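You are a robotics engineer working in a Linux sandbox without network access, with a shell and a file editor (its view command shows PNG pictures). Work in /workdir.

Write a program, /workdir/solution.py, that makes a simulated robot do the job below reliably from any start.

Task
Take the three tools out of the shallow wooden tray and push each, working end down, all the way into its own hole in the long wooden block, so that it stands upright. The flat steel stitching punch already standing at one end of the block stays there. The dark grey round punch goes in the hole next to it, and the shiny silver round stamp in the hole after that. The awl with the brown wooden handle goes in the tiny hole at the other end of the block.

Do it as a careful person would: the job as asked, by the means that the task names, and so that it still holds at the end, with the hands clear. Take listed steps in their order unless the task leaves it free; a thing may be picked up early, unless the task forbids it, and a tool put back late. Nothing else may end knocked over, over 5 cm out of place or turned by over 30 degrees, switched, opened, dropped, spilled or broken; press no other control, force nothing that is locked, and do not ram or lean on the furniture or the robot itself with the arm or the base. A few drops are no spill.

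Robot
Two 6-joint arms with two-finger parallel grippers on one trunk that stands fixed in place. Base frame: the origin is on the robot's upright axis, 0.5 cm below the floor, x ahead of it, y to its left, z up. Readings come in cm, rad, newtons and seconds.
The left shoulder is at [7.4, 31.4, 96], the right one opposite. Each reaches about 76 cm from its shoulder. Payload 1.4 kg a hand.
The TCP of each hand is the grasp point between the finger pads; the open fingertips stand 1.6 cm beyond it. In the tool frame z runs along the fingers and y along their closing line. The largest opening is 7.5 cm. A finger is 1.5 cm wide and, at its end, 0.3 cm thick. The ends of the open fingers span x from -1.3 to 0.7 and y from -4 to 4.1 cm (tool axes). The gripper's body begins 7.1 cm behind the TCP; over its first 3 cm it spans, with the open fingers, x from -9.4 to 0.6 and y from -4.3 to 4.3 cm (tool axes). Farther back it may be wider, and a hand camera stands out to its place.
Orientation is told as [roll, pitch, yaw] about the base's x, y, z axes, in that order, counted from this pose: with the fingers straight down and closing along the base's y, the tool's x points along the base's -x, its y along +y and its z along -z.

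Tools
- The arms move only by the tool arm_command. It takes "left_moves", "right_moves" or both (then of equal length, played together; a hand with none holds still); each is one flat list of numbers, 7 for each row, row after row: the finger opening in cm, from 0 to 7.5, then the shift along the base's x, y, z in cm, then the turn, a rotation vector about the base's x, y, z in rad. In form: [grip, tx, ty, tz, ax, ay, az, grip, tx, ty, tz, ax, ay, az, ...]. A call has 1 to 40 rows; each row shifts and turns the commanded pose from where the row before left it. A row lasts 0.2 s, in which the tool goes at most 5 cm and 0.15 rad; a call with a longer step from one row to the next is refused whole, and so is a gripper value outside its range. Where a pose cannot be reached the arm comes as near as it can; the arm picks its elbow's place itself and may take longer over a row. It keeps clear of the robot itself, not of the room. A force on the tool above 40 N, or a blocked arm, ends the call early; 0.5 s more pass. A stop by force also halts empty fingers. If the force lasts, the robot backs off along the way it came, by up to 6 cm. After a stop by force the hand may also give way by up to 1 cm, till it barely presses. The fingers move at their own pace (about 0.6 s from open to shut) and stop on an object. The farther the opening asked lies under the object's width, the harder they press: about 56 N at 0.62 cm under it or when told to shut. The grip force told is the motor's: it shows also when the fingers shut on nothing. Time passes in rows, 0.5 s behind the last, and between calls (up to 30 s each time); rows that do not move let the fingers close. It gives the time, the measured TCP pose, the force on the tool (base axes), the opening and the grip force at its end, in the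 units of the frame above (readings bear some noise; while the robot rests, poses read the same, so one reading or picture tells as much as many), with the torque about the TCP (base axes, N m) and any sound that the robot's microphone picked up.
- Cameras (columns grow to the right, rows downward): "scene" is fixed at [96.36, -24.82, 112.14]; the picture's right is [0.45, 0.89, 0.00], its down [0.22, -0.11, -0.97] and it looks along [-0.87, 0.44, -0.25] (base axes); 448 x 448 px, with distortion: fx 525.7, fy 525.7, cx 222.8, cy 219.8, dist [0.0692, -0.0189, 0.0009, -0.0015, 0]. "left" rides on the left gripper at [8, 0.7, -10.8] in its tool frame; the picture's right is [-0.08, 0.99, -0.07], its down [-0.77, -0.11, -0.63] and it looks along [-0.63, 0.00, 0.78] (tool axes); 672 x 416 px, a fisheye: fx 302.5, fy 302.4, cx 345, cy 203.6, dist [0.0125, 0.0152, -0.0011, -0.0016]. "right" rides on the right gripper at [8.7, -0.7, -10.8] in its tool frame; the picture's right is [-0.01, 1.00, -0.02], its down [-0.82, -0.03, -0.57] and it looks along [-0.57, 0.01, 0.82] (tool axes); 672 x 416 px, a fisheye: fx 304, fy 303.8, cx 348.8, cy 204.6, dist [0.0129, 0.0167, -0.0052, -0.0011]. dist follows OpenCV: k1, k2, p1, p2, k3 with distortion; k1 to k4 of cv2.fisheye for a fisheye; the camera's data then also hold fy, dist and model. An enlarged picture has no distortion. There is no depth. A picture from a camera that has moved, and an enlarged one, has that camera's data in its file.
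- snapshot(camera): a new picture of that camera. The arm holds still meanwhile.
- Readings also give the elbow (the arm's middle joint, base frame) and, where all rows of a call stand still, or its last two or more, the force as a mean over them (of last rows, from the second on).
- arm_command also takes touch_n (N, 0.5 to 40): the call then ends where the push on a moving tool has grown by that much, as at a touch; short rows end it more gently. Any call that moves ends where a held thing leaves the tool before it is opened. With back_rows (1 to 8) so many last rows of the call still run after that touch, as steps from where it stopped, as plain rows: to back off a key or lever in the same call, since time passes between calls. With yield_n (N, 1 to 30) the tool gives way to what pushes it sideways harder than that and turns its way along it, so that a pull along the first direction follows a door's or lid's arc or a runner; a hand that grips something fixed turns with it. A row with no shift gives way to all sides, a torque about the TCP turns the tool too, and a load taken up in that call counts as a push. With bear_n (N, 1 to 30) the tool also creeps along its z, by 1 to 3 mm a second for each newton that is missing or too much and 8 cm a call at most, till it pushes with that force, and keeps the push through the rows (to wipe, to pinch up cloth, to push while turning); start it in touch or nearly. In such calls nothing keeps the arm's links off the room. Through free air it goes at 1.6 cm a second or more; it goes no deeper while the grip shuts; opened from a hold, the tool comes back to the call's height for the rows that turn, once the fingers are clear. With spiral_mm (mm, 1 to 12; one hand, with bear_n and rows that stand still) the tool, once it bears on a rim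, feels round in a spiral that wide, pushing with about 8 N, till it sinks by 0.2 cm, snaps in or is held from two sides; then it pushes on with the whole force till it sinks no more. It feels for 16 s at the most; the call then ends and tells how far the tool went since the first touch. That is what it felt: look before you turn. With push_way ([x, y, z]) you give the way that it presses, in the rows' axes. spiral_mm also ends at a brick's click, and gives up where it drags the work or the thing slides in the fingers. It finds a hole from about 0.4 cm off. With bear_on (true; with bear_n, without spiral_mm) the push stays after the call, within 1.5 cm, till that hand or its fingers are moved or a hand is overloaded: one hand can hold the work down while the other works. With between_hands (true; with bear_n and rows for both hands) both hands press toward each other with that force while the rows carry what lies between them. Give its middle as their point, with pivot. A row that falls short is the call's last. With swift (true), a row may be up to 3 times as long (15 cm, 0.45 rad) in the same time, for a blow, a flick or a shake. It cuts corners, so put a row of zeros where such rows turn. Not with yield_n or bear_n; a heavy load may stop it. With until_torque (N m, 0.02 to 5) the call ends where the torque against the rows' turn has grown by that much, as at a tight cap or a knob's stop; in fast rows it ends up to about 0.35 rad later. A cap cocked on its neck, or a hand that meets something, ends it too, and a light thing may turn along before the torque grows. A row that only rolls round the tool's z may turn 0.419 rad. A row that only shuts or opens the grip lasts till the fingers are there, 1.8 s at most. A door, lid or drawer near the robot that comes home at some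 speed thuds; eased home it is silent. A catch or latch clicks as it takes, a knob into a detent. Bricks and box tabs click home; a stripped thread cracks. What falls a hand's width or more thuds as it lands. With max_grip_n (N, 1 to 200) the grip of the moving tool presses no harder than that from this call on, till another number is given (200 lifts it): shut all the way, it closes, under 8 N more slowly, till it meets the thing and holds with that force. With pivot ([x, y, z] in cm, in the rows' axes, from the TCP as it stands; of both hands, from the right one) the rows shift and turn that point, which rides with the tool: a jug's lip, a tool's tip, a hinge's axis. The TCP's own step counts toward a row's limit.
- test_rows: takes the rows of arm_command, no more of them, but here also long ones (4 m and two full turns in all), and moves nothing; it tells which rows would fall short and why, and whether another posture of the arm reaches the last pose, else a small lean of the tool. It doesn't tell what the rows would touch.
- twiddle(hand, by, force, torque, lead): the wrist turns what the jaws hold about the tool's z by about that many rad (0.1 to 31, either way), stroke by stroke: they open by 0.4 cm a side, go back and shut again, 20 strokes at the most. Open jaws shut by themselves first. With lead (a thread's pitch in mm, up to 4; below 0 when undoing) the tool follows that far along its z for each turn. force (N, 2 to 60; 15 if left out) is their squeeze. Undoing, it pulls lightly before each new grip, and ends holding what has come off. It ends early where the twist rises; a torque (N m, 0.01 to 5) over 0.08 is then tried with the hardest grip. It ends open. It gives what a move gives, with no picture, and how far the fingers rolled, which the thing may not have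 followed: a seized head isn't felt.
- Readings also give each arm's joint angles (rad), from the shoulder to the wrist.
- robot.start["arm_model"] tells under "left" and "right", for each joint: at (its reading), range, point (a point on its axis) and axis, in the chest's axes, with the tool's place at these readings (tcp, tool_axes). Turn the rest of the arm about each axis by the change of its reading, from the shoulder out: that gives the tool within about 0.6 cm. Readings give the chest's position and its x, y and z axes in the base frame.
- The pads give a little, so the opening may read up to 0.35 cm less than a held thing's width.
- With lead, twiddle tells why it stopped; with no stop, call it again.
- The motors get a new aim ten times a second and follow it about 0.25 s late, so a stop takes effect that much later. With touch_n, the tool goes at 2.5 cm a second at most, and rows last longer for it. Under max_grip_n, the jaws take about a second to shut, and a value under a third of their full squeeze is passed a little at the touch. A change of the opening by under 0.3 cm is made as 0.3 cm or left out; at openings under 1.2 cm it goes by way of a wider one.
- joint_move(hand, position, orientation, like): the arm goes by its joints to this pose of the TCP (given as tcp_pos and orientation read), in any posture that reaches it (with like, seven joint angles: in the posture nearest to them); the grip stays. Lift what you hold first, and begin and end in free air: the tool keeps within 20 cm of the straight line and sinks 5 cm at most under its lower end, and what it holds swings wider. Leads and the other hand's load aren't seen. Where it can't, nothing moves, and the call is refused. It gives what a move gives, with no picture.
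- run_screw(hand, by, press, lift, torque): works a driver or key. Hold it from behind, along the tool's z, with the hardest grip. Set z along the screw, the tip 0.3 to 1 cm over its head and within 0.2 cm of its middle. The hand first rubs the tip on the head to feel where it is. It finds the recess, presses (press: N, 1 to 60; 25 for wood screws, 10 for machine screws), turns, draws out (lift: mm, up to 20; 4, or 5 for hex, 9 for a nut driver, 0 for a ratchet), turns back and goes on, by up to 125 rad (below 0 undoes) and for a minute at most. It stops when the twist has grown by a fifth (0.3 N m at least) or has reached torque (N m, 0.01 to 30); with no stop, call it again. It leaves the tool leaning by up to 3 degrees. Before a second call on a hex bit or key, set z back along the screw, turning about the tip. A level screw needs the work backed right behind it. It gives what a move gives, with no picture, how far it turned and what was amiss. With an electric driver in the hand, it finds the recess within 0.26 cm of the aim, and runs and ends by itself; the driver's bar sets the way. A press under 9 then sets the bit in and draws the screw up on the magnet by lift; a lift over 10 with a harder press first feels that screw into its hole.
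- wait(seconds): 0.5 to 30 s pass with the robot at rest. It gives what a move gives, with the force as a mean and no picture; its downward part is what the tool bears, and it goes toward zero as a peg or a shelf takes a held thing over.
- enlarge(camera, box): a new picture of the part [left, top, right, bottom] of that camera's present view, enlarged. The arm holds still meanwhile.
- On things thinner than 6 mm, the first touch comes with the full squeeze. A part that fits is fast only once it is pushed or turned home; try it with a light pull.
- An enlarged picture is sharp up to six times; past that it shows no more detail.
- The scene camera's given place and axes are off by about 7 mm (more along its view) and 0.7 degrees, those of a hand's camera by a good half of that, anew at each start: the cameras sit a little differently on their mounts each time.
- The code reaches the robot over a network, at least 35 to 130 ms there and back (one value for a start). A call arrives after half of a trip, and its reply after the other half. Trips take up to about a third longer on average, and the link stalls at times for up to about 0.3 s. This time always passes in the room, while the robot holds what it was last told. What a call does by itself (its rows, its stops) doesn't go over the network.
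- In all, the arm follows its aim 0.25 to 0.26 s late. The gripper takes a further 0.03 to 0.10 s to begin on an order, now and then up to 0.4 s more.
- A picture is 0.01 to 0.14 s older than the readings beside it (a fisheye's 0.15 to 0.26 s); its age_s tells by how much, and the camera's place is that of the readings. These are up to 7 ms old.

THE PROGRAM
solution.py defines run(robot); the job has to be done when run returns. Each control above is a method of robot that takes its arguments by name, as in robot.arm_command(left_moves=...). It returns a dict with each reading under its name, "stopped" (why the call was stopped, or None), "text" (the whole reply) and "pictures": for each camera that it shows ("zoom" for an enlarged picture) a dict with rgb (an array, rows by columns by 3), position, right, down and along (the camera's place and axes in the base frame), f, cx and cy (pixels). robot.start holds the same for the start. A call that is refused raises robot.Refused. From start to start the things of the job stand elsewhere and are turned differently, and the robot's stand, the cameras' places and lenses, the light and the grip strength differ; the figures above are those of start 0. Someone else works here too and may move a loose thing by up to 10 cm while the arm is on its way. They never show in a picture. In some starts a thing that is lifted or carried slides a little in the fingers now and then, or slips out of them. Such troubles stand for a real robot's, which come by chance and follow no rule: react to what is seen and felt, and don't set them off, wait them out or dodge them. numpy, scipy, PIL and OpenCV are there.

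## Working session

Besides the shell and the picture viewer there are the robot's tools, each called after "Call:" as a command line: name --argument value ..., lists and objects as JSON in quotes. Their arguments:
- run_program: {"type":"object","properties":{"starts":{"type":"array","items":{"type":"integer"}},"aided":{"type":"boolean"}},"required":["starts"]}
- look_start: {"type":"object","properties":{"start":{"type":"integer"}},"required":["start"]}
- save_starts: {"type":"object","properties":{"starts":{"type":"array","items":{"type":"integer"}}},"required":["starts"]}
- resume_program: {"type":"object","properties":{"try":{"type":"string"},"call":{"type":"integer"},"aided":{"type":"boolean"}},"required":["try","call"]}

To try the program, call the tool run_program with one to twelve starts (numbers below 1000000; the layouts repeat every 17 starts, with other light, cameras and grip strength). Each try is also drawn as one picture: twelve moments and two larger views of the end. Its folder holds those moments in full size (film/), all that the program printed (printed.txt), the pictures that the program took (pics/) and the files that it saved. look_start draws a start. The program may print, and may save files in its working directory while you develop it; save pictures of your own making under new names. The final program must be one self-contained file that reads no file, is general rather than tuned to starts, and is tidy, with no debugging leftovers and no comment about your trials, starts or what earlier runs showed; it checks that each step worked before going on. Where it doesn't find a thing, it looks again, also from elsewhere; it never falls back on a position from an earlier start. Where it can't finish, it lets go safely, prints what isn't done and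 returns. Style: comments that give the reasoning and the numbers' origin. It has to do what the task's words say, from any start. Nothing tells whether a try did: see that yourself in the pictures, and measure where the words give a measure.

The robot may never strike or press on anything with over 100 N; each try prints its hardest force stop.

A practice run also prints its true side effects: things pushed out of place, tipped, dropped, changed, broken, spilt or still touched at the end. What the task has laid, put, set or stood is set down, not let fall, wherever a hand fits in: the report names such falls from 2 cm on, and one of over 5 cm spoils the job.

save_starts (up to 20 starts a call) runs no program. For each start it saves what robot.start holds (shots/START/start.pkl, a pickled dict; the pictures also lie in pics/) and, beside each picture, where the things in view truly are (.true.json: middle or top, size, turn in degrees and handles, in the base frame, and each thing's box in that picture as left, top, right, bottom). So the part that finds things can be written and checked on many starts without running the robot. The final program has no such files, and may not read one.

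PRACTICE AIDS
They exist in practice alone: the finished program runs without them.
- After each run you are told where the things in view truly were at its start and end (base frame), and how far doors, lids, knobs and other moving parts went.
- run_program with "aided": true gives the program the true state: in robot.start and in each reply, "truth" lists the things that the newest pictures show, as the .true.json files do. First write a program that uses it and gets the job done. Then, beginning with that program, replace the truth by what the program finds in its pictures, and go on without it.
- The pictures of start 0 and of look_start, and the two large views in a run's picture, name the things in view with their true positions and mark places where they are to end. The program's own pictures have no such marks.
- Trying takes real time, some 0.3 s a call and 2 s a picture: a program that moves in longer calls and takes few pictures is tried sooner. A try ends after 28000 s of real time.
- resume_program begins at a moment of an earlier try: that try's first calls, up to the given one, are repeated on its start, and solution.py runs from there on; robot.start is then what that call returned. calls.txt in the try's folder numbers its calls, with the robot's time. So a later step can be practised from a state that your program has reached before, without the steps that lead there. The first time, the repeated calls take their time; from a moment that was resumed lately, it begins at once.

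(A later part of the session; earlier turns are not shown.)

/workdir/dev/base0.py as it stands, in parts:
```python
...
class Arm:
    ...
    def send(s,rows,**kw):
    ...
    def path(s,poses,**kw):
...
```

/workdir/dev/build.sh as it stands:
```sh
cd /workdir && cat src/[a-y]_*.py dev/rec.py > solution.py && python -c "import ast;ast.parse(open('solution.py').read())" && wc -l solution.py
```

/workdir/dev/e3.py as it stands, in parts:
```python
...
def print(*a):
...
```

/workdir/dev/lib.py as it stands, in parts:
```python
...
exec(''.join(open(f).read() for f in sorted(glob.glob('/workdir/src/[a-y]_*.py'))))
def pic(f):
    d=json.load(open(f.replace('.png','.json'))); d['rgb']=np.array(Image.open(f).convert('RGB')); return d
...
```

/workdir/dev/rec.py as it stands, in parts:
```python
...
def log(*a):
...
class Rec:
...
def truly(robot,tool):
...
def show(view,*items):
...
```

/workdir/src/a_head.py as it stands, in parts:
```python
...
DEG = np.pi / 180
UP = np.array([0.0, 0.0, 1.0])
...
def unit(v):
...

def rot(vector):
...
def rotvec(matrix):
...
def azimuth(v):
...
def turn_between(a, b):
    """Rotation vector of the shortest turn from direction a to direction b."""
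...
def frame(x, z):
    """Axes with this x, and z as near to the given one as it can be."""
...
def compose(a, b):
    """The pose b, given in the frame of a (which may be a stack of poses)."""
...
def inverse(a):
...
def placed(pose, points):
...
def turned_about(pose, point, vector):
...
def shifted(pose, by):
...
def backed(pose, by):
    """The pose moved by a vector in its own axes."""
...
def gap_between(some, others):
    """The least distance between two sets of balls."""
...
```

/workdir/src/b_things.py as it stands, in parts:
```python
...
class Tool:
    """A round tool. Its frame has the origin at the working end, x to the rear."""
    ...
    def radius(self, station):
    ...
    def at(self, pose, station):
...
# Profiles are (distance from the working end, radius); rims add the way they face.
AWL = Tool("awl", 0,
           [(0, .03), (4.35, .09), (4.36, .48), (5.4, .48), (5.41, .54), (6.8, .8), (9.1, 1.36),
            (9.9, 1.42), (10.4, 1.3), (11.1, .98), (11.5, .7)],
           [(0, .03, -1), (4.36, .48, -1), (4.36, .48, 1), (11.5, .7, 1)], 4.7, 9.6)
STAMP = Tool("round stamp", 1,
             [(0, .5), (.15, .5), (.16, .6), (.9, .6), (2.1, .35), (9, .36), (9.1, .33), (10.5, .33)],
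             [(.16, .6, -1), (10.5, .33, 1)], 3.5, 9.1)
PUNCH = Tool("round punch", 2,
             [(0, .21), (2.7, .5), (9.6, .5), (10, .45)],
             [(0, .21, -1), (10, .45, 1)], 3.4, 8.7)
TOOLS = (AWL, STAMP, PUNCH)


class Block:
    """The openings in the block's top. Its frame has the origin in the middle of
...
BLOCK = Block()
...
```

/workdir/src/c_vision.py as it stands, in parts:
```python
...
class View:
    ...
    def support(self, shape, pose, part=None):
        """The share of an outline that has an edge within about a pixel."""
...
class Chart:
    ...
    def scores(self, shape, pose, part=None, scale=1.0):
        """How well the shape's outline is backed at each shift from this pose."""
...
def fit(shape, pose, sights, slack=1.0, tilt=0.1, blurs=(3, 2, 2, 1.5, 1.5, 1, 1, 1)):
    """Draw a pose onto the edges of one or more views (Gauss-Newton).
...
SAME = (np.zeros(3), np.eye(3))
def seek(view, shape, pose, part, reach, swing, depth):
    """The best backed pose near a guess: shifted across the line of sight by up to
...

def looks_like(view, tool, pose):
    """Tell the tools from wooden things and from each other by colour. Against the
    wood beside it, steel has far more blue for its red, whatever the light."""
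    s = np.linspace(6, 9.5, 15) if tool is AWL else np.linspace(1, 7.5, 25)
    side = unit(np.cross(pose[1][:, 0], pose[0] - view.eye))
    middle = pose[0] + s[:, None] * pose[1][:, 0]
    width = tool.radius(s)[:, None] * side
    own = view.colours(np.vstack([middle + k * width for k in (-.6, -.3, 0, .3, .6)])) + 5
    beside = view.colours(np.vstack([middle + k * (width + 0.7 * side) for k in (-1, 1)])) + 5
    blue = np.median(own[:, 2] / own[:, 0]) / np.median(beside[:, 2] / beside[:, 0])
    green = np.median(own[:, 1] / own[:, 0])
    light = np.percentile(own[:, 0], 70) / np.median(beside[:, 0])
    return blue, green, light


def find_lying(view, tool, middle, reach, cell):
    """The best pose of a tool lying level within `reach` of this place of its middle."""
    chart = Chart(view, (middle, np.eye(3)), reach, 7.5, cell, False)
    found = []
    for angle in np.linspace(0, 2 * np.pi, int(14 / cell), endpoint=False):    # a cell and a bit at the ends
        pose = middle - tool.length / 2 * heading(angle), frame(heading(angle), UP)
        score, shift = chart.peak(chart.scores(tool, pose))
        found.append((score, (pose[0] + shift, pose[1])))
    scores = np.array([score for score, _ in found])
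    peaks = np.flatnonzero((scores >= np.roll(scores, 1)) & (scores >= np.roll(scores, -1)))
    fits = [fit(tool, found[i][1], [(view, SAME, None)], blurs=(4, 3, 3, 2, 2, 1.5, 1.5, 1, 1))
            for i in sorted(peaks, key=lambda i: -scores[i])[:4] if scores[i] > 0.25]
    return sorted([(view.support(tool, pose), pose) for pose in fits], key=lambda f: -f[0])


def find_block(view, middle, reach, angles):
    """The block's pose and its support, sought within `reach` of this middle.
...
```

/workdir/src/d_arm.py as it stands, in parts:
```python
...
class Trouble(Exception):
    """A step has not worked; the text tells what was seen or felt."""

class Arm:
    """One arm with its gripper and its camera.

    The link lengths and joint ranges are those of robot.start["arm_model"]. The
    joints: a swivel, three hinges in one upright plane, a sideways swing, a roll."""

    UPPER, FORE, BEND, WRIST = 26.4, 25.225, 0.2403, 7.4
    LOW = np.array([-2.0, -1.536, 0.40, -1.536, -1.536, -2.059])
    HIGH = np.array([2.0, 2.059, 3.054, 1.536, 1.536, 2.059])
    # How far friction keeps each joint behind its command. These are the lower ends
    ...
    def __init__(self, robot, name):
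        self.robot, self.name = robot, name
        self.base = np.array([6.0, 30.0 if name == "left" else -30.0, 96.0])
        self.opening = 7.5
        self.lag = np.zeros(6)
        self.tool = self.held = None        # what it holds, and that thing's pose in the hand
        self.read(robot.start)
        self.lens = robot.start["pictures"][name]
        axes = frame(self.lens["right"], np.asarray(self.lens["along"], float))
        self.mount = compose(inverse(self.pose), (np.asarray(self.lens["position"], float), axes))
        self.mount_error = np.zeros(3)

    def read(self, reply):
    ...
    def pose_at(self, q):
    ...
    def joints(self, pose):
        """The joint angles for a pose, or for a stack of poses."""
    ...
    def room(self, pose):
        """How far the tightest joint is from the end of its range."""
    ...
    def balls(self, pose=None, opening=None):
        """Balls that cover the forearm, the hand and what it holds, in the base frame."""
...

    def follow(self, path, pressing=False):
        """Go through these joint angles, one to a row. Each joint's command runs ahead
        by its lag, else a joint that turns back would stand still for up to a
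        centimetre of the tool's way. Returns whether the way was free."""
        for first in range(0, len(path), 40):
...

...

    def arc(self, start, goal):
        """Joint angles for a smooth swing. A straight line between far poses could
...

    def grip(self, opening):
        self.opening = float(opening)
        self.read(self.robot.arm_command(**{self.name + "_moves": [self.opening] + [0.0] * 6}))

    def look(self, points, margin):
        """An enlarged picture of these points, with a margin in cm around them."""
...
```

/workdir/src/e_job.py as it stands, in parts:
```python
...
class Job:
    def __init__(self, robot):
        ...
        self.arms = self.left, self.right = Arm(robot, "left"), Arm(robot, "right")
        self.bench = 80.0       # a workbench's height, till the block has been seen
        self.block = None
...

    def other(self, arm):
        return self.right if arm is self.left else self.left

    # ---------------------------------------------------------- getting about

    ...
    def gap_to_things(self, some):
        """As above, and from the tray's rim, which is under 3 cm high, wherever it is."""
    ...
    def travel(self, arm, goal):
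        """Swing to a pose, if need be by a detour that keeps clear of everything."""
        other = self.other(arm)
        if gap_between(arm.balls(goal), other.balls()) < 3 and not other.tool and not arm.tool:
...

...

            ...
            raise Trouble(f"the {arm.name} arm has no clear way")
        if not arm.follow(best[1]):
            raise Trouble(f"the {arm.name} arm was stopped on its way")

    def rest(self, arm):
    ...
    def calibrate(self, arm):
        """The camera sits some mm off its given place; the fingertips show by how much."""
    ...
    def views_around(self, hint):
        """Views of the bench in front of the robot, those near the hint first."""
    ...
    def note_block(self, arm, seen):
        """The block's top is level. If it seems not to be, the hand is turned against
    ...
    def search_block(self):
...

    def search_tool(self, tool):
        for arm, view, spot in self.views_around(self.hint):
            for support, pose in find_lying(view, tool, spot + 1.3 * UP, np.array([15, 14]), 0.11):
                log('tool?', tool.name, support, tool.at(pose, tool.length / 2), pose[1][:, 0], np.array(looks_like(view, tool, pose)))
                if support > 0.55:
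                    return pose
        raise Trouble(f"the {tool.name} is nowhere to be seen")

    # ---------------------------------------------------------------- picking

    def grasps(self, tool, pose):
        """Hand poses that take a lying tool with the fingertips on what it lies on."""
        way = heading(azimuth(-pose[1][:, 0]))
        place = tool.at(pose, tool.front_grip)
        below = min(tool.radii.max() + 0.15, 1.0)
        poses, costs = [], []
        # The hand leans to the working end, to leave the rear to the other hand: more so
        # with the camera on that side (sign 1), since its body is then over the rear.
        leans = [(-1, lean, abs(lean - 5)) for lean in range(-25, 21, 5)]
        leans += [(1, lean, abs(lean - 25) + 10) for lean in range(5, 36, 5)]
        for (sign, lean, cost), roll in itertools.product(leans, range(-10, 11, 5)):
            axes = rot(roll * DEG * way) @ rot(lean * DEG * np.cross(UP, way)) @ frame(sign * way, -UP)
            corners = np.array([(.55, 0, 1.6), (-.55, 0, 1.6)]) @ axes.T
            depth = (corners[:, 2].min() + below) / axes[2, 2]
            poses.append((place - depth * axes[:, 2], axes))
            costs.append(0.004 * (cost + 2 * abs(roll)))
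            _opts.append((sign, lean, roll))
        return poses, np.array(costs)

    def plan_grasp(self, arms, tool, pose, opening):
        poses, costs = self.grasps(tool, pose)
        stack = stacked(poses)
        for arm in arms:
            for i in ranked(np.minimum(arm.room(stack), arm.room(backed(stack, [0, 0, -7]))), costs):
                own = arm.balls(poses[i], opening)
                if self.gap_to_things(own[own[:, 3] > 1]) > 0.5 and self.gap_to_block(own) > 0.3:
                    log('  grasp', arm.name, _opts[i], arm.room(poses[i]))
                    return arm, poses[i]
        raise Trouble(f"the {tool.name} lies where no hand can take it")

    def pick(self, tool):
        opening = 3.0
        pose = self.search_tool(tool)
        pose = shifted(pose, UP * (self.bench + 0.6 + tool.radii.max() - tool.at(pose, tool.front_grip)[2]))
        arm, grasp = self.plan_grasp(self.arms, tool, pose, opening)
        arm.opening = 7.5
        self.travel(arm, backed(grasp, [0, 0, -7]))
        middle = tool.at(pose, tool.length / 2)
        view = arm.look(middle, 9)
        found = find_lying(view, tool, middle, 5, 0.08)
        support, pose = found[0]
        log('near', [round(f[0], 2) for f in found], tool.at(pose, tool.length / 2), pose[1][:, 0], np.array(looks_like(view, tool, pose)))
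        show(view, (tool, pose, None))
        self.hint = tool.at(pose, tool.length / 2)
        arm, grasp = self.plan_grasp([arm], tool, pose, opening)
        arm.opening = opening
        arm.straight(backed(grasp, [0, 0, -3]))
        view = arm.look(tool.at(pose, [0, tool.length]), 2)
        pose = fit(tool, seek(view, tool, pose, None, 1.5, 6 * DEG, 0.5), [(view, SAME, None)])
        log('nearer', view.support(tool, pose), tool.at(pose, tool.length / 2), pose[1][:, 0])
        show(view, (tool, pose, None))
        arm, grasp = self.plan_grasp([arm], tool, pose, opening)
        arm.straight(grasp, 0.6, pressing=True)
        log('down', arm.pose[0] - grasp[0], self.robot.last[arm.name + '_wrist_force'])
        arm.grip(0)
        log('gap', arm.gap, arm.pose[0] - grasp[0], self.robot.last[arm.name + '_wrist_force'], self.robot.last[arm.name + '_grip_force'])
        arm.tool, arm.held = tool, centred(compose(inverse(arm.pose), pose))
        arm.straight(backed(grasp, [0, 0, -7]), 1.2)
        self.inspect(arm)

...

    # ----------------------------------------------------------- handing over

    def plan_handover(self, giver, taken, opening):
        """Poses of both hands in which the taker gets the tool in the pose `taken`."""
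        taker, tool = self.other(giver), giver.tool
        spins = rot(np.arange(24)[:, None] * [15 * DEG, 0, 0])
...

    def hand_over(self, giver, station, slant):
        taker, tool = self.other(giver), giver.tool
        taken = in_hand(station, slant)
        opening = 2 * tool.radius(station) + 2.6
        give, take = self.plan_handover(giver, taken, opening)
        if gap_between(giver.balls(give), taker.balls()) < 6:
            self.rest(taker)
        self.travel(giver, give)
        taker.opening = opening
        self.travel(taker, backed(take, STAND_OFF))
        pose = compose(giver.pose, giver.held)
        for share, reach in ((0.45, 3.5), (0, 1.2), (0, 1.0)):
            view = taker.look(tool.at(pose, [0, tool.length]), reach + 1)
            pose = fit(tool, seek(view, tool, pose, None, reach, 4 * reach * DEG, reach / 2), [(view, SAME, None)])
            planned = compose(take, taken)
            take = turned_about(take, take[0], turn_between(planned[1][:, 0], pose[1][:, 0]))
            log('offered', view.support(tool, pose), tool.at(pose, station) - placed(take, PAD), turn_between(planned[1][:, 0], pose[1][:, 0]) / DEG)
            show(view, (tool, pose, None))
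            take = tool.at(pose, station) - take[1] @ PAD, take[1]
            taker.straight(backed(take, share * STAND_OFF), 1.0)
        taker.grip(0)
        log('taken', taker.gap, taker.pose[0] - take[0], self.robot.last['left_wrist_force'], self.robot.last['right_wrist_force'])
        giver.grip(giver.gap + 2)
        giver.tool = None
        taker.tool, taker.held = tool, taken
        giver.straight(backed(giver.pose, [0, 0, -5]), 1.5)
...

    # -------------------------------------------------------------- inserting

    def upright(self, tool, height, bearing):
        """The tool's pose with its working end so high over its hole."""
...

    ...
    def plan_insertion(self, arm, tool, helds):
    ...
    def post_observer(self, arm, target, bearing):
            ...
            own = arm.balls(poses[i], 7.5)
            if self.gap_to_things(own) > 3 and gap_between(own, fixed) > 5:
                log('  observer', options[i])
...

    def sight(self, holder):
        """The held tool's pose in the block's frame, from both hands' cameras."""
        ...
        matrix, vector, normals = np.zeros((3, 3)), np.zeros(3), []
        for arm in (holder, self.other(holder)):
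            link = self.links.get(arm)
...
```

View /workdir/dev/m.png

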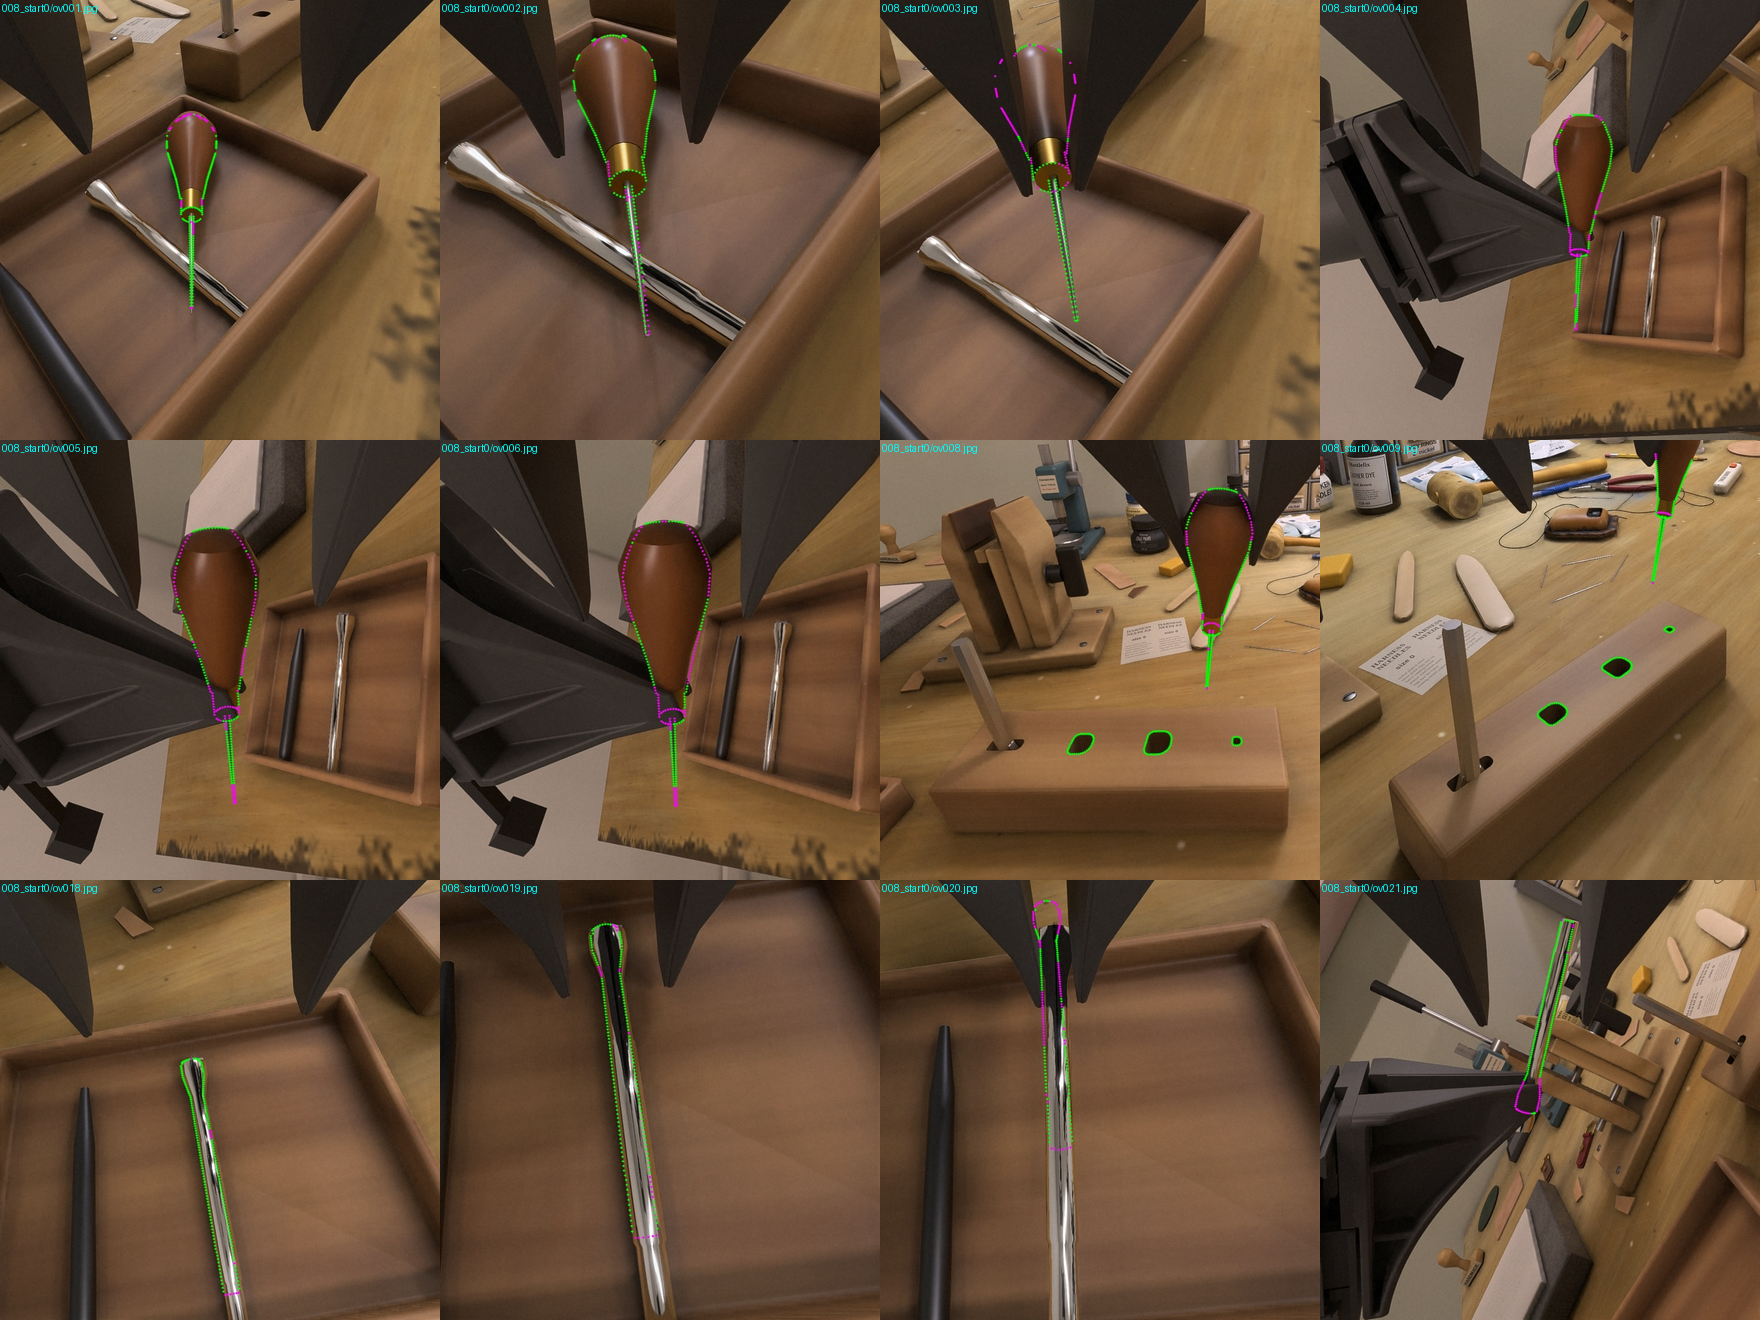

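```bash
cd /workdir && mkdir -p old && cp -r src old/src1 && python - <<'EOF'
import re
p='src/b_things.py'; s=open(p).read()
a=s.index('AWL = Tool('); b=s.index('TOOLS = (')
s=s[:a]+'''AWL = Tool("awl", 0,
           [(0, .025), (4.39, .095), (4.4, .49), (5.5, .54), (5.55, .56), (7, .8), (9.25, 1.4),
            (10.3, 1.44), (11.3, 1.0), (11.5, .35)],
           [(0, .025, -1), (4.4, .49, -1), (4.4, .49, 1), (11.3, 1.0, 1)], 4.9, 9.7)
STAMP = Tool("round stamp", 1,
             [(0, .55), (.18, .55), (.19, .65), (.8, .65), (2, .35), (4, .35), (4.1, .4), (9, .4),
              (9.1, .35), (10.5, .35)],
             [(.19, .65, -1), (10.5, .35, 1)], 3.5, 8.9)
PUNCH = Tool("round punch", 2,
             [(0, .21), (2.75, .5), (9.6, .5), (10, .43)],
             [(0, .21, -1), (10, .43, 1)], 3.5, 8.7)
'''+s[b:]
open(p,'w').write(s)

p='src/c_vision.py'; s=open(p).read()
a=s.index('def looks_like(')
s=s[:a]+'''def backing(tool, pose, sights):
    return np.mean([view.support(tool, compose(link, pose), part) for view, link, part in sights])


def slid(tool, pose, sights, reach):
    """The best backed pose along the tool's own axis."""
    return max((backed(pose, [s, 0, 0]) for s in np.arange(-reach, reach + 0.01, 0.05)),
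               key=lambda pose: backing(tool, pose, sights))


def locate(tool, pose, sights, reach, slide):
    """A tool's pose, up to `reach` beside a guess and `slide` along it.

    One view tells well only the plane through its camera and the tool's axis: a
    shaft's width is too poor a measure of its distance. So the guess is moved no
    more than it takes to lie in that plane; with two views, to where the planes
    meet. A second round sets the outline again, now that its size is right."""
    for reach, slide in ((reach, slide), (0.25, min(slide, 0.5))):
        normals, misses = [], []
        for view, link, part in sights:
            guess = compose(link, pose)
            seen = seek(view, tool, guess, part, reach, min(8 * reach, 16) * DEG, reach / 2)
            seen = fit(tool, seen, [(view, SAME, part)], 0.3, 0.05)
            normal = unit(np.cross(seen[0] - view.eye, seen[1][:, 0]))
            normals.append(normal @ guess[1][:, 1:])
            misses.append((view.eye - tool.at(guess, [0, tool.length])) @ normal)
        moves = np.linalg.lstsq(np.array(normals), np.array(misses), rcond=0.05)[0]
        tip, rear = tool.at(pose, [0, tool.length]) + (pose[1][:, 1:] @ moves).T
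        pose = slid(tool, (tip, frame(rear - tip, pose[1][:, 2])), sights, slide)
    return pose


'''+s[a:]
open(p,'w').write(s)
EOF
cat dev/t1.py dev/t6.py; cat dev/e4.py; ls runs/007_start0/pics runs/006_start0/pics | head -60
```

```text
exec(open('/workdir/dev/lib.py').read())
ims=[]
for s in [0,3,4,6,7,8,12,13]:
    T=truth(s); fs=sorted(glob.glob(f'runs/006_start{s}/pics/*zoom.png'))
    for f,tool in zip(fs[2:],(PUNCH,STAMP,AWL)):
        t0=time.time(); v=View(pic(f)); t1=time.time(); c=np.array(T[TN[tool.name]]['centre'])
        r=find_lying(v,tool,c,6,0.08)
        sc,p=r[0]
        print(s,tool.name,[round(x[0],2) for x in r],placed(p,[tool.length/2,0,0])-c,p[1][:,0],np.array(looks_like(v,tool,p)),round(t1-t0,2),round(time.time()-t1,2))
        if s in (0,4,6,8): ims.append(label(overlay(v,[(tool,p,None)]),f'{s} {sc:.2f}'))
sheet(ims,4)
exec(open('/workdir/dev/lib.py').read())
class Rb: start=pickle.load(open(f'/workdir/shots/0/start.pkl','rb'))
A=Arm(Rb,'left')
spins = rot(np.arange(13)[:, None] * [15 * DEG, 0, 0])
def gaps(held,g,taken,op):
    own=A.hand_balls(g); own=balls(placed(inverse(held),own[:,:3]),own[:,3]+0.6*(own[:,3]>1)); h=A.hand_balls(op); h[:,3]+=0.6*(h[:,3]>1)
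    return np.array([min(gap_between(own,balls(placed(inverse(taken),h[:,:3]+k*STAND_OFF)@s.T,h[:,3]))-1.0*k for k in (0,1)) for s in spins]).round(1)
for st in (5.3,4.5):
  for sl in (0,-15,-25,-35,180,160):
    for tsl in (55,45):
        print('awl',st,sl,tsl,gaps(shifted(in_hand(st,sl*DEG),[0,0,.7]),3,shifted(in_hand(9.6,tsl*DEG),[0,0,.4]),5.2))
for sl in (180,160,150,200,0,-20):
    print('punch',sl,gaps(shifted(in_hand(3.8,sl*DEG),[0,0,1.1]),3,in_hand(8.2,55*DEG),3.6))
def run(robot):
    robot=Rec(robot)
    L,R=Arm(robot,'left'),Arm(robot,'right')
    for A,y in ((R,-14),(L,16)):
        A.follow(A.arc(A.viewpoint(np.array([43,y,81.]),0,58*DEG,38)))
        for dy in (-12,12): A.look([43,y+dy,81],16)
        A.look(placed(A.pose,[[0,-4,0],[0,4,0]]),1.5)
    for A,y in ((R,-14),(L,16)):
        A.follow(A.arc((np.array([40,y,100.]),rot([0,-25*DEG,0])@np.diag([-1.,1,-1]))))
        for g in (7.5,3.2):
            A.grip(g)
            A.look(placed(A.pose,[[0,-4,0],[0,4,0]]),1.5)
    R.follow(R.arc((np.array([40,-20,100.]),np.diag([-1.,1,-1]))))
    P=np.array([42,-20,108.])
    best=max(((L.room(L.viewpoint(P,b*DEG,d*DEG,30))-0.004*abs(b+90)-0.004*abs(d),b,d) for b in range(-90,-50,5) for d in range(0,30,5)))
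    log(best)
    L.grip(7.5)
    L.follow(L.arc(L.viewpoint(P,best[1]*DEG,best[2]*DEG,30)))
    L.look(P,16); L.look(P-[1,0,5],6)
    R.follow(R.arc((np.array([40,-20,100.]),rot([0,0,-1.3])@np.diag([-1.,1,-1]))))
    L.look(P,16); L.look(P-[1,0,5],6)
runs/006_start0/pics:
000_left.json
000_left.png
000_right.json
000_right.png
000_scene.json
000_scene.png
002_zoom.json
002_zoom.png
005_zoom.json
005_zoom.png
007_zoom.json
007_zoom.png
009_zoom.json
009_zoom.png
012_zoom.json
012_zoom.png

runs/007_start0/pics:
000_left.json
000_left.png
000_right.json
000_right.png
000_scene.json
000_scene.png
002_zoom.json
002_zoom.png
003_zoom.json
003_zoom.png
004_zoom.json
004_zoom.png
007_zoom.json
007_zoom.png
008_zoom.json
008_zoom.png
009_zoom.json
009_zoom.png
012_zoom.json
012_zoom.png
014_zoom.json
014_zoom.png
018_zoom.json
018_zoom.png
020_zoom.json
020_zoom.png
025_zoom.json
025_zoom.png
026_zoom.json
026_zoom.png
029_zoom.json
029_zoom.png
030_zoom.json
030_zoom.png
```

```bash
cd /workdir && python - <<'EOF'
p='src/d_arm.py'; s=open(p).read()
s=s.replace('''        self.tool = self.held = None        # what it holds, and that thing's pose in the hand
''','''        self.other = None
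        self.tool = self.held = None        # what it holds, and that thing's pose in the hand
        self.exit = None                    # the pose that leads straight out of a tight place
''')
a=s.index('    def follow('); b=s.index('    def arc(')
s=s[:a]+'''    def send(self, rows):
        try:
            reply = self.robot.arm_command(**{self.name + "_moves": np.ravel(rows).tolist()})
        except self.robot.Refused as refusal:
            raise Trouble(f"a move was refused: {refusal}")
        self.read(reply)
        self.other.read(reply)
        return reply["stopped"]

    def check_hold(self):
        """Empty fingers read 0, the thinnest shaft over 0.5."""
        if self.tool and self.gap < 0.3:
            tool, self.tool = self.tool, None
            raise Slipped(tool, tool.at(compose(self.pose, self.held), tool.length / 2))

    def follow(self, path, pressing=False):
        """Go through these joint angles, one to a row. Each joint's command runs ahead
        by its lag, else a joint that turns back would stand still for up to a
        centimetre of the tool's way."""
        for first in range(0, len(path), 40):
            part = np.asarray(path[first:first + 40])
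            now = self.joints(self.pose)
            ways = np.diff(part, axis=0, prepend=now[None]) * len(part)
            aims = np.vstack([now + self.lag, part + self.LAG * np.clip(ways / 0.002, -1, 1)])
            poses = [self.pose_at(q) for q in aims]
            stopped = self.send([[self.opening, *(b[0] - a[0]), *rotvec(b[1] @ a[1].T)]
                                 for a, b in zip(poses, poses[1:])])
            self.lag = aims[-1] - self.joints(self.pose)
            if stopped or not pressing:     # in free air, any more than that is sag
                self.lag = np.clip(self.lag, -self.LAG, self.LAG)
            self.check_hold()
            self.other.check_hold()
            if not pressing and (stopped or np.linalg.norm(self.pose_at(part[-1])[0] - self.pose[0]) > 3):
                raise Trouble(f"the {self.name} arm was stopped on its way")

    def straight(self, pose, step=2.0, pressing=False):
        """Move in a straight line, by so many cm a row. The joints are so soft that a
        goal 1 cm inside something presses on it with about 8 N."""
        place, axes = self.pose
        shift, turn = pose[0] - place, rotvec(pose[1] @ axes.T)
        rows = int(max(np.linalg.norm(shift) / step, np.linalg.norm(turn) / 0.1)) + 1
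        shares = np.arange(1, rows + 1)[:, None] / rows
        self.follow(self.joints((place + shares * shift, rot(shares * turn) @ axes)), pressing)

    def leave(self):
        if self.exit:
            way_out, self.exit = self.exit, None
            self.straight(way_out, 1.2)

'''+s[b:]
s=s.replace('''        self.read(self.robot.arm_command(**{self.name + "_moves": [self.opening] + [0.0] * 6}))
''','''        self.send([self.opening] + [0.0] * 6)

    def take(self, tool, pose, station):
        """Shut the fingers on a tool in this pose; their gap tells whether they have it."""
        opening = self.opening
        self.grip(0)
        widths = 2 * tool.radius(station + np.linspace(-1, 1, 9))
        log('  take', self.name, self.gap, self.robot.last['left_wrist_force'], self.robot.last['right_wrist_force'])
        if not max(widths.min() - 0.35, 0.3) < self.gap < widths.max() + 0.15:      # the pads give
            gap = self.gap
            self.grip(opening)
            raise Trouble(f"the {self.name} hand missed the {tool.name}: it shut to {gap} cm")
        self.tool, self.held = tool, centred(compose(inverse(self.pose), pose))

    def release(self):
        self.tool = None
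        self.grip(self.gap + 1.8)

    def station(self):
        """How far from its working end the tool is held."""
        return placed(inverse(self.held), PAD)[0]
''')
s=s.replace('''class Arm:
''','''class Slipped(Trouble):
    def __init__(self, tool, place):
        super().__init__(f"the {tool.name} has slipped out of the fingers")
        self.place = place


PAD = np.array([-0.25, 0, 0.2])         # the middle of the pads, in the tool frame
STAND_OFF = np.array([2.5, 0, -5.0])    # from where a hand comes to take a tool over


def in_hand(station, slant):
    """A tool's pose in a hand that holds it at this station. The working end points
    to the camera's side at a slant of 0, and along the fingers at a right angle."""
    way = np.array([np.cos(slant), 0, np.sin(slant)])
    return PAD + station * way, frame(-way, np.array([0.0, 1, 0]))


def centred(held):
    """A pose in the hand once the pads have closed on it."""
    return held[0] * [1, 0, 1], frame(held[1][:, 0] * [1, 0, 1], np.array([0.0, 1, 0]))


class Arm:
''')
open(p,'w').write(s)

p='src/c_vision.py'; s=open(p).read()
s=s.replace('''    green = np.median(own[:, 1] / own[:, 0])
    light = np.percentile(own[:, 0], 70) / np.median(beside[:, 0])
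    return blue, green, light
''','''    light = np.percentile(own[:, 0], 70) / np.median(beside[:, 0])
    log('    colour', tool.name, view.support(tool, pose), blue, light, tool.at(pose, tool.length / 2), pose[1][:, 0])
    return tool is (AWL if blue < 1.1 else PUNCH if light < 0.8 else STAMP)
''')
s=s.replace('''    fits = [fit(tool, found[i][1], [(view, SAME, None)], blurs=(4, 3, 3, 2, 2, 1.5, 1.5, 1, 1))
            for i in sorted(peaks, key=lambda i: -scores[i])[:4] if scores[i] > 0.25]
    return sorted([(view.support(tool, pose), pose) for pose in fits], key=lambda f: -f[0])
''','''    fits = [fit(tool, found[i][1], [(view, SAME, None)], 0.2, 0.03, (4, 3, 3, 2, 2, 1.5, 1.5, 1, 1))
            for i in sorted(peaks, key=lambda i: -scores[i])[:6] if scores[i] > 0.25]
    for support, pose in sorted([(view.support(tool, pose), pose) for pose in fits], key=lambda f: -f[0]):
        if support > 0.5 and looks_like(view, tool, pose):
            return pose
    return None
''')
open(p,'w').write(s)

p='src/e_job.py'; s=open(p).read()
s=s.replace('''        self.bench = 80.0 ''','''        self.left.other, self.right.other = self.right, self.left
        self.bench = 80.0 ''')
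s=s.replace('''    def other(self, arm):
        return self.right if arm is self.left else self.left

''','')
s=s.replace('self.other(arm)','arm.other').replace('self.other(giver)','giver.other').replace('self.other(holder)','holder.other')
s=s.replace('''        if not arm.follow(best[1]):
            raise Trouble(f"the {arm.name} arm was stopped on its way")
''','''        arm.follow(best[1])
''')
a=s.index('    def search_tool('); b=s.index('    # ---------------------------------------------------------------- picking')
s=s[:a]+'''    def search_tool(self, tool):
        for arm, view, spot in self.views_around(self.hint):
            pose = find_lying(view, tool, spot + 1.3 * UP, np.array([15, 14]), 0.11)
            if pose:
                return pose
        raise Trouble(f"the {tool.name} is nowhere to be seen")

    def measure(self, arm, tool, pose, post, reach):
        """Locate a tool from two views, the first 6 cm beside `post`, the second from
        there. The hand does not turn between them, so its error is the same in both."""
        fixed = arm.other.balls()

        def merit(pose):
            own = arm.balls(pose)
            return min(20 * arm.room(pose), self.gap_to_things(own), gap_between(own, fixed) / 2)

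        beside = max((backed(post, [0, y, 0]) for y in (-6, 6)), key=merit)
        sights = []
        for move, place in ((self.travel, beside), (Arm.straight, post)):
            move(arm, place)
            sights.append((arm.look(tool.at(pose, [0, tool.length]), reach + 1), SAME, None))
        guess, pose = pose, locate(tool, pose, sights, reach, reach)
        log('measure', [round(v.support(tool, pose), 2) for v, _, _ in sights], tool.at(pose, 5), (tool.at(pose, 5) - tool.at(guess, 5)) @ arm.pose[1], pose[1][:, 0], turn_between(guess[1][:, 0], pose[1][:, 0]) @ arm.pose[1] / DEG)
        for v, _, _ in sights: show(v, (tool, pose, None))
        if backing(tool, pose, sights) < 0.35:
            raise Trouble(f"the {tool.name} is not where it was expected")
        return pose

    def glance(self, arm, tool, pose):
        """Follow a measured tool with one more view, as the hand comes nearer."""
        sights = [(arm.look(tool.at(pose, [0, tool.length]), 2), SAME, None)]
        guess, pose = pose, locate(tool, pose, sights, 0.9, 0.8)
        log('glance', backing(tool, pose, sights), (tool.at(pose, 5) - tool.at(guess, 5)) @ arm.pose[1], turn_between(guess[1][:, 0], pose[1][:, 0]) @ arm.pose[1] / DEG)
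        show(sights[0][0], (tool, pose, None))
        if backing(tool, pose, sights) < 0.3:
            raise Trouble(f"the {tool.name} is no longer where it was seen")
        return pose

'''+s[b:]
a=s.index('    def pick('); b=s.index('    # ----------------------------------------------------------- handing over')
s=s[:a]+'''    def pick(self, tool):
        station = tool.front_grip
        opening = 2 * tool.radius(station) + 1.5
        pose = self.search_tool(tool)
        pose = shifted(pose, UP * (self.bench + 0.6 + tool.radii.max() - tool.at(pose, station)[2]))
        arm, grasp = self.plan_grasp(self.arms, tool, pose, opening)
        arm.opening = 7.5
        self.travel(arm, backed(grasp, [0, 0, -7]))
        self.hint = tool.at(pose, tool.length / 2)
        pose = find_lying(arm.look(self.hint, 9), tool, self.hint, 5, 0.08)
        if not pose:
            raise Trouble(f"the {tool.name} is no longer where it was seen")
        arm, grasp = self.plan_grasp([arm], tool, pose, opening)
        pose = self.measure(arm, tool, pose, backed(grasp, [0, 0, -6]), 1.3)
        self.hint = tool.at(pose, tool.length / 2)
        arm, grasp = self.plan_grasp([arm], tool, pose, opening)
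        arm.opening, arm.exit = opening, backed(grasp, [0, 0, -7])
        arm.straight(backed(grasp, [0, 0, -3]))
        seen = self.glance(arm, tool, pose)
        grasp = compose(seen, compose(inverse(pose), grasp))
        arm.straight(grasp, 0.6, pressing=True)
        log('down', (arm.pose[0] - grasp[0]) @ grasp[1], self.robot.last[arm.name + '_wrist_force'])
        if arm.pose[0][2] - grasp[0][2] > 1.2:
            raise Trouble(f"the fingers met something above the {tool.name}")
        arm.take(tool, seen, station)
        arm.leave()

'''+s[b:]
a=s.index('    def hand_over('); b=s.index('    # -------------------------------------------------------------- inserting')
s=s[:a]+'''    def hand_over(self, giver, station, slant):
        taker, tool = giver.other, giver.tool
        taken = in_hand(station, slant)
        opening = 2 * tool.radius(station) + 2.6
        give, take = self.plan_handover(giver, taken, opening)
        if gap_between(giver.balls(give), taker.balls()) < 6:
            self.rest(taker)
        self.travel(giver, give)
        taker.opening = 7.5
        pose = self.measure(taker, tool, compose(giver.pose, giver.held), backed(take, 1.2 * STAND_OFF), 3.5)
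        taker.opening = opening
        for share in (0.5, 0.0):
            take = turned_about(take, take[0], turn_between(compose(take, taken)[1][:, 0], pose[1][:, 0]))
            take = tool.at(pose, station) - take[1] @ PAD, take[1]
            taker.exit = backed(take, STAND_OFF)
            taker.straight(backed(take, share * STAND_OFF), 1.0)
            if share:
                pose = self.glance(taker, tool, pose)
        show(taker.look(tool.at(pose, [0, tool.length]), 2), (tool, pose, None))
        taker.take(tool, pose, station)
        taker.exit, giver.exit = None, backed(giver.pose, [0, 0, -5])
        giver.release()
        giver.leave()

'''+s[b:]
s=s.replace("gap_between(own, fixed) > 5:","gap_between(own, fixed) > 8:")
a=s.index('    def sight('); 
s=s[:a]+'''    def sight(self, holder, tool, pose, reach, slide):
        """A tool's pose in the block's frame, from both hands' cameras. Each picture
        shows the holes too, so the arms' errors drop out."""
        sights = []
        for arm in (holder, holder.other):
            link = self.links.get(arm)
            around = link or self.block
            view = arm.look(placed(around, np.vstack([Block.PLACES[:3 if link else 4], Block.PLACES[tool.hole] + 10 * UP])), 2 if link else 4)
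            support, link = find_block(view, around[0], 2 if link else 6, azimuth(around[1][:, 0]) + np.arange(-12, 13, 2) * DEG)
            log('    block', arm.name, support)
            if support < 0.5:
                show(view, (BLOCK, link, Block.EXACT))
                raise Trouble("the block is no longer where it was seen")
            self.links[arm] = link
            if arm is holder:
                self.note_block(arm, link)
                pose = pose or compose(inverse(link), compose(arm.pose, arm.held))
            hidden = holder.tool and arm is not holder
            sights.append((view, link, (0.3 - pose[0][2] if pose[0][2] < 0 else 0.0, tool.rear_grip - 1.5 if hidden else tool.length)))
        guess = pose
        pose = fit(tool, locate(tool, pose, sights, reach, slide), sights, 0.05, 0.01, (1.5, 1, 1))
        log('sight', pose[0] - Block.PLACES[tool.hole], pose[1][:, 0], [round(v.support(tool, compose(l, pose), p), 2) for v, l, p in sights], 'moved', pose[0] - guess[0], truly(self.robot, tool))
        for v, l, p in sights: show(v, (tool, compose(l, pose), p), (BLOCK, l, Block.EXACT))
        if backing(tool, pose, sights) < 0.35:
            raise Trouble(f"the {tool.name} is not to be seen over its hole")
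        if holder.tool:
            holder.held = compose(inverse(holder.pose), compose(self.links[holder], pose))
        return pose

    def steer(self, arm, pose, height, step=0.5, pressing=False):
        """Bring the tool from this pose in the block's frame upright over its hole."""
        hand = compose(inverse(self.links[arm]), arm.pose)
        goal = turned_about(hand, pose[0], turn_between(pose[1][:, 0], UP))
        shift = goal[0] - hand[0] + Block.PLACES[arm.tool.hole] + height * UP - pose[0]
        goal = arm.pose[0] + self.block[1] @ shift, self.links[arm][1] @ goal[1]
        arm.exit = shifted(goal, (3 - height) * UP)
        arm.straight(goal, step, pressing)
        log('  steer', height, shift, 'err', (arm.pose[0] - goal[0]) @ self.block[1], self.robot.last[arm.name + '_wrist_force'])

    def insert(self, arm):
        tool, observer = arm.tool, arm.other
        _, bearing = self.plan_insertion(arm, tool, [arm.held])
        self.rest(observer)
        self.travel(arm, compose(self.upright(tool, 3.5, bearing), inverse(centred(arm.held))))
        self.post_observer(observer, self.upright(tool, 3, 0)[0], bearing)
        self.links = {}
        pose = self.sight(arm, tool, None, 2.0, 2.0)
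        for height in (1.2, 0.4, 0.4, 0.4, 0.4, 0.4):
            self.steer(arm, pose, height)
            pose = self.sight(arm, tool, None, 1.0, 1.0)
            if height < 1 and np.abs(pose[0] - Block.PLACES[tool.hole])[:2].max() < 0.08:
                break
        for height in (-1.2, -Block.DEPTH - 0.8):
            self.steer(arm, pose, height, 0.3, True)
            pose = self.sight(arm, tool, None, 1.0, 0.0)
        arm.exit = shifted(backed(arm.pose, [0, 0, -3]), 3 * UP)
        arm.release()
        self.standing.append(tool)
        arm.leave()
        self.sight(arm, tool, pose, 1.5, 1.5)

    def do(self):
        for arm in self.arms:
            self.rest(arm)
            self.calibrate(arm)
        self.search_block()
        for tool in TOOLS:
            log('=====', tool.name, self.robot.last['time_s'], self.block[0], self.bench)
            self.pick(tool)
            slants = np.array([55, 50, 60, 45, 40, 35]) * DEG
            i, _ = self.plan_insertion(self.right, tool, [in_hand(tool.rear_grip, slant) for slant in slants])
            self.hand_over(self.left, tool.rear_grip, slants[i])
            self.insert(self.right)
        for arm in self.arms:
            self.rest(arm)


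_opts = []


def run(robot):
    try:
        Job(Rec(robot)).do()
    except Trouble as t:
        print(t); log('TROUBLE', t)
'''
s=s.replace("below = min(tool.radii.max() + 0.15, 1.0)","below = min(tool.radii.max() + 0.25, 1.0)")
open(p,'w').write(s)
EOF
sed -i 's/^def pic(f):/def log(*a): pass\ndef pic(f):/' dev/lib.py
sh dev/build.sh
```

```text
1171 solution.py
```

Call:
run_program --starts '[0,2,4]' --aided true

```text
start 0: the program ran to its end; ended at 92 s after 63 calls; force stops 0; side effects: finished tray is still touched; picture: runs/010_start0/film.png
truly, at the start (base frame, cm): round hole punch middle [40.2, 27.8, 81.5], turned -96.0 degrees; round hole punch hole top [46.7, 1.3, 81.3], turned -91.0 degrees; star stamp middle [39.7, 22.1, 81.5], turned -96.0 degrees; star stamp hole top [46.6, -3.5, 81.3], turned -91.0 degrees; scratch awl middle [39.9, 19.5, 82.2], turned 128.0 degrees; awl hole top [46.5, -8.3, 81.3], turned -91.0 degrees; stitching punch middle [46.8, 6.1, 86.8], turned -99.0 degrees; tool block middle [46.6, -1.1, 82.5], turned -91.0 degrees; finished work tray middle [40.5, 22.8, 81.7], turned -96.0 degrees; clamp screw middle [62.7, 8.4, 89.0], turned to 0.0 degrees (shut 0.0, open 720.0); opened needle packet middle [62.6, 0.6, 80.6], its own corners [[58.5, 3.2, 80.5], [60.3, -3.7, 80.5], [66.7, -2.1, 80.5], [64.9, 4.9, 80.5]], 100% lying open; clamp jaw middle [61.8, 16.1, 89.1], slid to 0.0 (shut 0.0, open 0.8); bone folder middle [67.4, -6.6, 80.8], turned -18.0 degrees
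truly, at the end (base frame, cm): round hole punch middle [40.2, 27.8, 81.5], turned -96.0 degrees; round hole punch hole top [46.7, 1.3, 81.3], turned -91.0 degrees; star stamp middle [39.7, 22.1, 81.5], turned -96.0 degrees; star stamp hole top [46.6, -3.5, 81.3], turned -91.0 degrees; scratch awl middle [46.7, -8.7, 87.0], turned 94.0 degrees; awl hole top [46.5, -8.3, 81.3], turned -91.0 degrees; stitching punch middle [46.8, 6.1, 86.8], turned -99.0 degrees; finished work tray middle [40.6, 22.8, 81.6], turned -96.0 degrees; leather offcut middle [57.4, 22.8, 80.6], turned 19.0 degrees; tool block middle [46.6, -1.1, 82.5], turned -91.0 degrees; clamp jaw middle [61.8, 16.1, 89.1], slid to 0.0 (shut 0.0, open 0.8); clamp screw middle [62.7, 8.4, 89.0], turned to 0.0 degrees (shut 0.0, open 720.0); opened needle packet middle [62.6, 0.6, 80.6], its own corners [[58.5, 3.2, 80.5], [60.3, -3.7, 80.5], [66.7, -2.1, 80.5], [64.9, 4.9, 80.5]], 100% lying open; leather offcut middle [67.9, 27.9, 80.6], turned -14.0 degrees; bone folder middle [67.4, -6.6, 80.8], turned -18.0 degrees; leather key fob holder middle [69.7, -21.2, 81.6], turned -141.0 degrees
truly, parts that move: clamp screw turns from 0 (shut) to 720 (open) degrees: 0 at the start, 0 to 0 on the way, 0 at the end; clamp jaw slides from 0 (shut) to 8 (open) mm: 0 at the start, 0 to 0 on the way, 0 at the end; thread burner button slides from 0 (shut) to 2 (open) mm: -0 at the start, -0 to -0 on the way, -0 at the end; red key loop rivet slides from 0 (shut) to 2 (open) mm: 0 at the start, 0 to 0 on the way, 0 at the end
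the fingers met something above the round stamp

start 2: the program ran to its end; ended at 27 s after 19 calls; force stops 0; side effects: the hand isn't clear of awl; picture: runs/010_start2/film.png
truly, at the start (base frame, cm): round hole punch middle [42.2, 10.5, 82.0], turned -77.0 degrees; round hole punch hole top [49.2, -21.6, 81.7], turned -105.0 degrees; star stamp middle [43.5, 4.5, 82.0], turned -77.0 degrees; star stamp hole top [48.0, -26.2, 81.7], turned -105.0 degrees; scratch awl middle [45.3, 1.0, 82.7], turned -179.0 degrees; awl hole top [46.7, -30.9, 81.7], turned -105.0 degrees; stitching punch middle [50.5, -17.0, 87.2], turned -115.0 degrees; tool block middle [48.6, -23.9, 82.9], turned -105.0 degrees; finished work tray middle [44.7, 4.6, 82.2], turned -77.0 degrees; spare harness needle middle [57.2, -16.4, 80.9], turned -95.0 degrees; spare harness needle middle [59.1, -15.9, 80.9], turned -115.0 degrees; broken needle point middle [60.9, -12.1, 80.9], turned -105.0 degrees; punching pad middle [66.4, 43.7, 84.5], turned -91.0 degrees; granite slab middle [66.4, 43.7, 82.5], turned -88.0 degrees; waxed thread middle [63.1, -27.9, 81.0]; spare harness needle middle [64.0, -12.8, 80.9], turned -64.0 degrees
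truly, at the end (base frame, cm): round hole punch middle [42.2, 10.5, 82.0], turned -77.0 degrees; round hole punch hole top [49.2, -21.6, 81.7], turned -105.0 degrees; star stamp middle [43.5, 4.5, 82.0], turned -77.0 degrees; star stamp hole top [48.0, -26.2, 81.7], turned -105.0 degrees; scratch awl middle [45.6, 0.8, 82.7], turned -177.0 degrees; awl hole top [46.7, -30.9, 81.7], turned -105.0 degrees; stitching punch middle [50.5, -17.0, 87.2], turned -115.0 degrees; finished work tray middle [44.7, 4.6, 82.2], turned -77.0 degrees; opened needle packet middle [63.8, 0.9, 81.0], its own corners [[59.9, 3.9, 80.9], [61.1, -3.2, 80.9], [67.6, -2.1, 80.9], [66.5, 5.0, 80.9]], 100% lying open; broken needle point middle [60.9, -12.1, 80.9], turned -105.0 degrees; spare harness needle middle [57.2, -16.4, 80.9], turned -95.0 degrees; clamp screw middle [64.6, 8.7, 89.4], turned to 0.0 degrees (shut 0.0, open 720.0); spare harness needle middle [59.1, -15.9, 80.9], turned -115.0 degrees; spare harness needle middle [64.0, -12.8, 80.9], turned -64.0 degrees; bone folder middle [68.0, -6.7, 81.2], turned -23.0 degrees; tool block middle [48.6, -23.9, 82.9], turned -105.0 degrees
truly, parts that move: clamp jaw slides from 0 (shut) to 8 (open) mm: 0 at the start, 0 to 0 on the way, 0 at the end; thread burner button slides from 0 (shut) to 2 (open) mm: -0 at the start, -0 to -0 on the way, -0 at the end; car key fob unlock button slides from 0 (shut) to 1 (open) mm: -0 at the start, -0 to -0 on the way, -0 at the end; clamp screw turns from 0 (shut) to 720 (open) degrees: 0 at the start, 0 to 0 on the way, 0 at the end
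the left hand missed the awl: it shut to 1.5 cm

start 4: the program ran to its end; ended at 86 s after 63 calls; force stops 0; side effects: finished tray is still touched; picture: runs/010_start4/film.png
truly, at the start (base frame, cm): round hole punch middle [44.3, 30.4, 80.6], turned -74.0 degrees; round hole punch hole top [51.5, 0.9, 80.3], turned -83.0 degrees; star stamp middle [45.9, 24.3, 80.6], turned -74.0 degrees; star stamp hole top [52.0, -3.9, 80.3], turned -83.0 degrees; scratch awl middle [48.1, 20.8, 81.3], turned 107.0 degrees; awl hole top [52.6, -8.7, 80.3], turned -83.0 degrees; stitching punch middle [50.9, 5.6, 85.8], turned 101.0 degrees; tool block middle [51.7, -1.5, 81.5], turned -83.0 degrees; finished work tray middle [47.0, 24.5, 80.8], turned -74.0 degrees; spare harness needle middle [60.4, -16.4, 79.5], turned -77.0 degrees; spare harness needle middle [61.7, -13.8, 79.5], turned -60.0 degrees; clamp screw middle [68.3, 8.2, 88.0], turned to 0.0 degrees (shut 0.0, open 720.0)
truly, at the end (base frame, cm): round hole punch middle [44.3, 30.4, 80.6], turned -74.0 degrees; round hole punch hole top [51.5, 0.9, 80.3], turned -83.0 degrees; star stamp middle [45.9, 24.3, 80.6], turned -74.0 degrees; star stamp hole top [52.0, -3.9, 80.3], turned -83.0 degrees; scratch awl middle [52.8, -8.6, 86.0], turned 99.0 degrees; awl hole top [52.6, -8.7, 80.3], turned -83.0 degrees; stitching punch middle [50.9, 5.6, 85.8], turned 101.0 degrees; finished work tray middle [47.0, 24.5, 80.8], turned -74.0 degrees; tool block middle [51.7, -1.5, 81.5], turned -83.0 degrees; spare harness needle middle [61.7, -13.8, 79.5], turned -60.0 degrees; leather offcut middle [67.9, 22.8, 79.6], turned 3.0 degrees; spare harness needle middle [60.4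, -16.4, 79.5], turned -77.0 degrees; spare harness needle middle [62.9, -14.7, 79.5], turned -60.0 degrees; clamp jaw middle [67.5, 16.0, 88.1], slid to 0.0 (shut 0.0, open 0.8); opened needle packet middle [68.0, 0.4, 79.6], its own corners [[63.9, 3.2, 79.5], [65.6, -3.8, 79.5], [72.0, -2.3, 79.5], [70.4, 4.7, 79.5]], 100% lying open; clamp screw middle [68.3, 8.2, 88.0], turned to 0.0 degrees (shut 0.0, open 720.0)
truly, parts that move: clamp screw turns from 0 (shut) to 720 (open) degrees: 0 at the start, 0 to 0 on the way, 0 at the end; clamp jaw slides from 0 (shut) to 8 (open) mm: 0 at the start, 0 to 0 on the way, 0 at the end
the fingers met something above the round stamp
```

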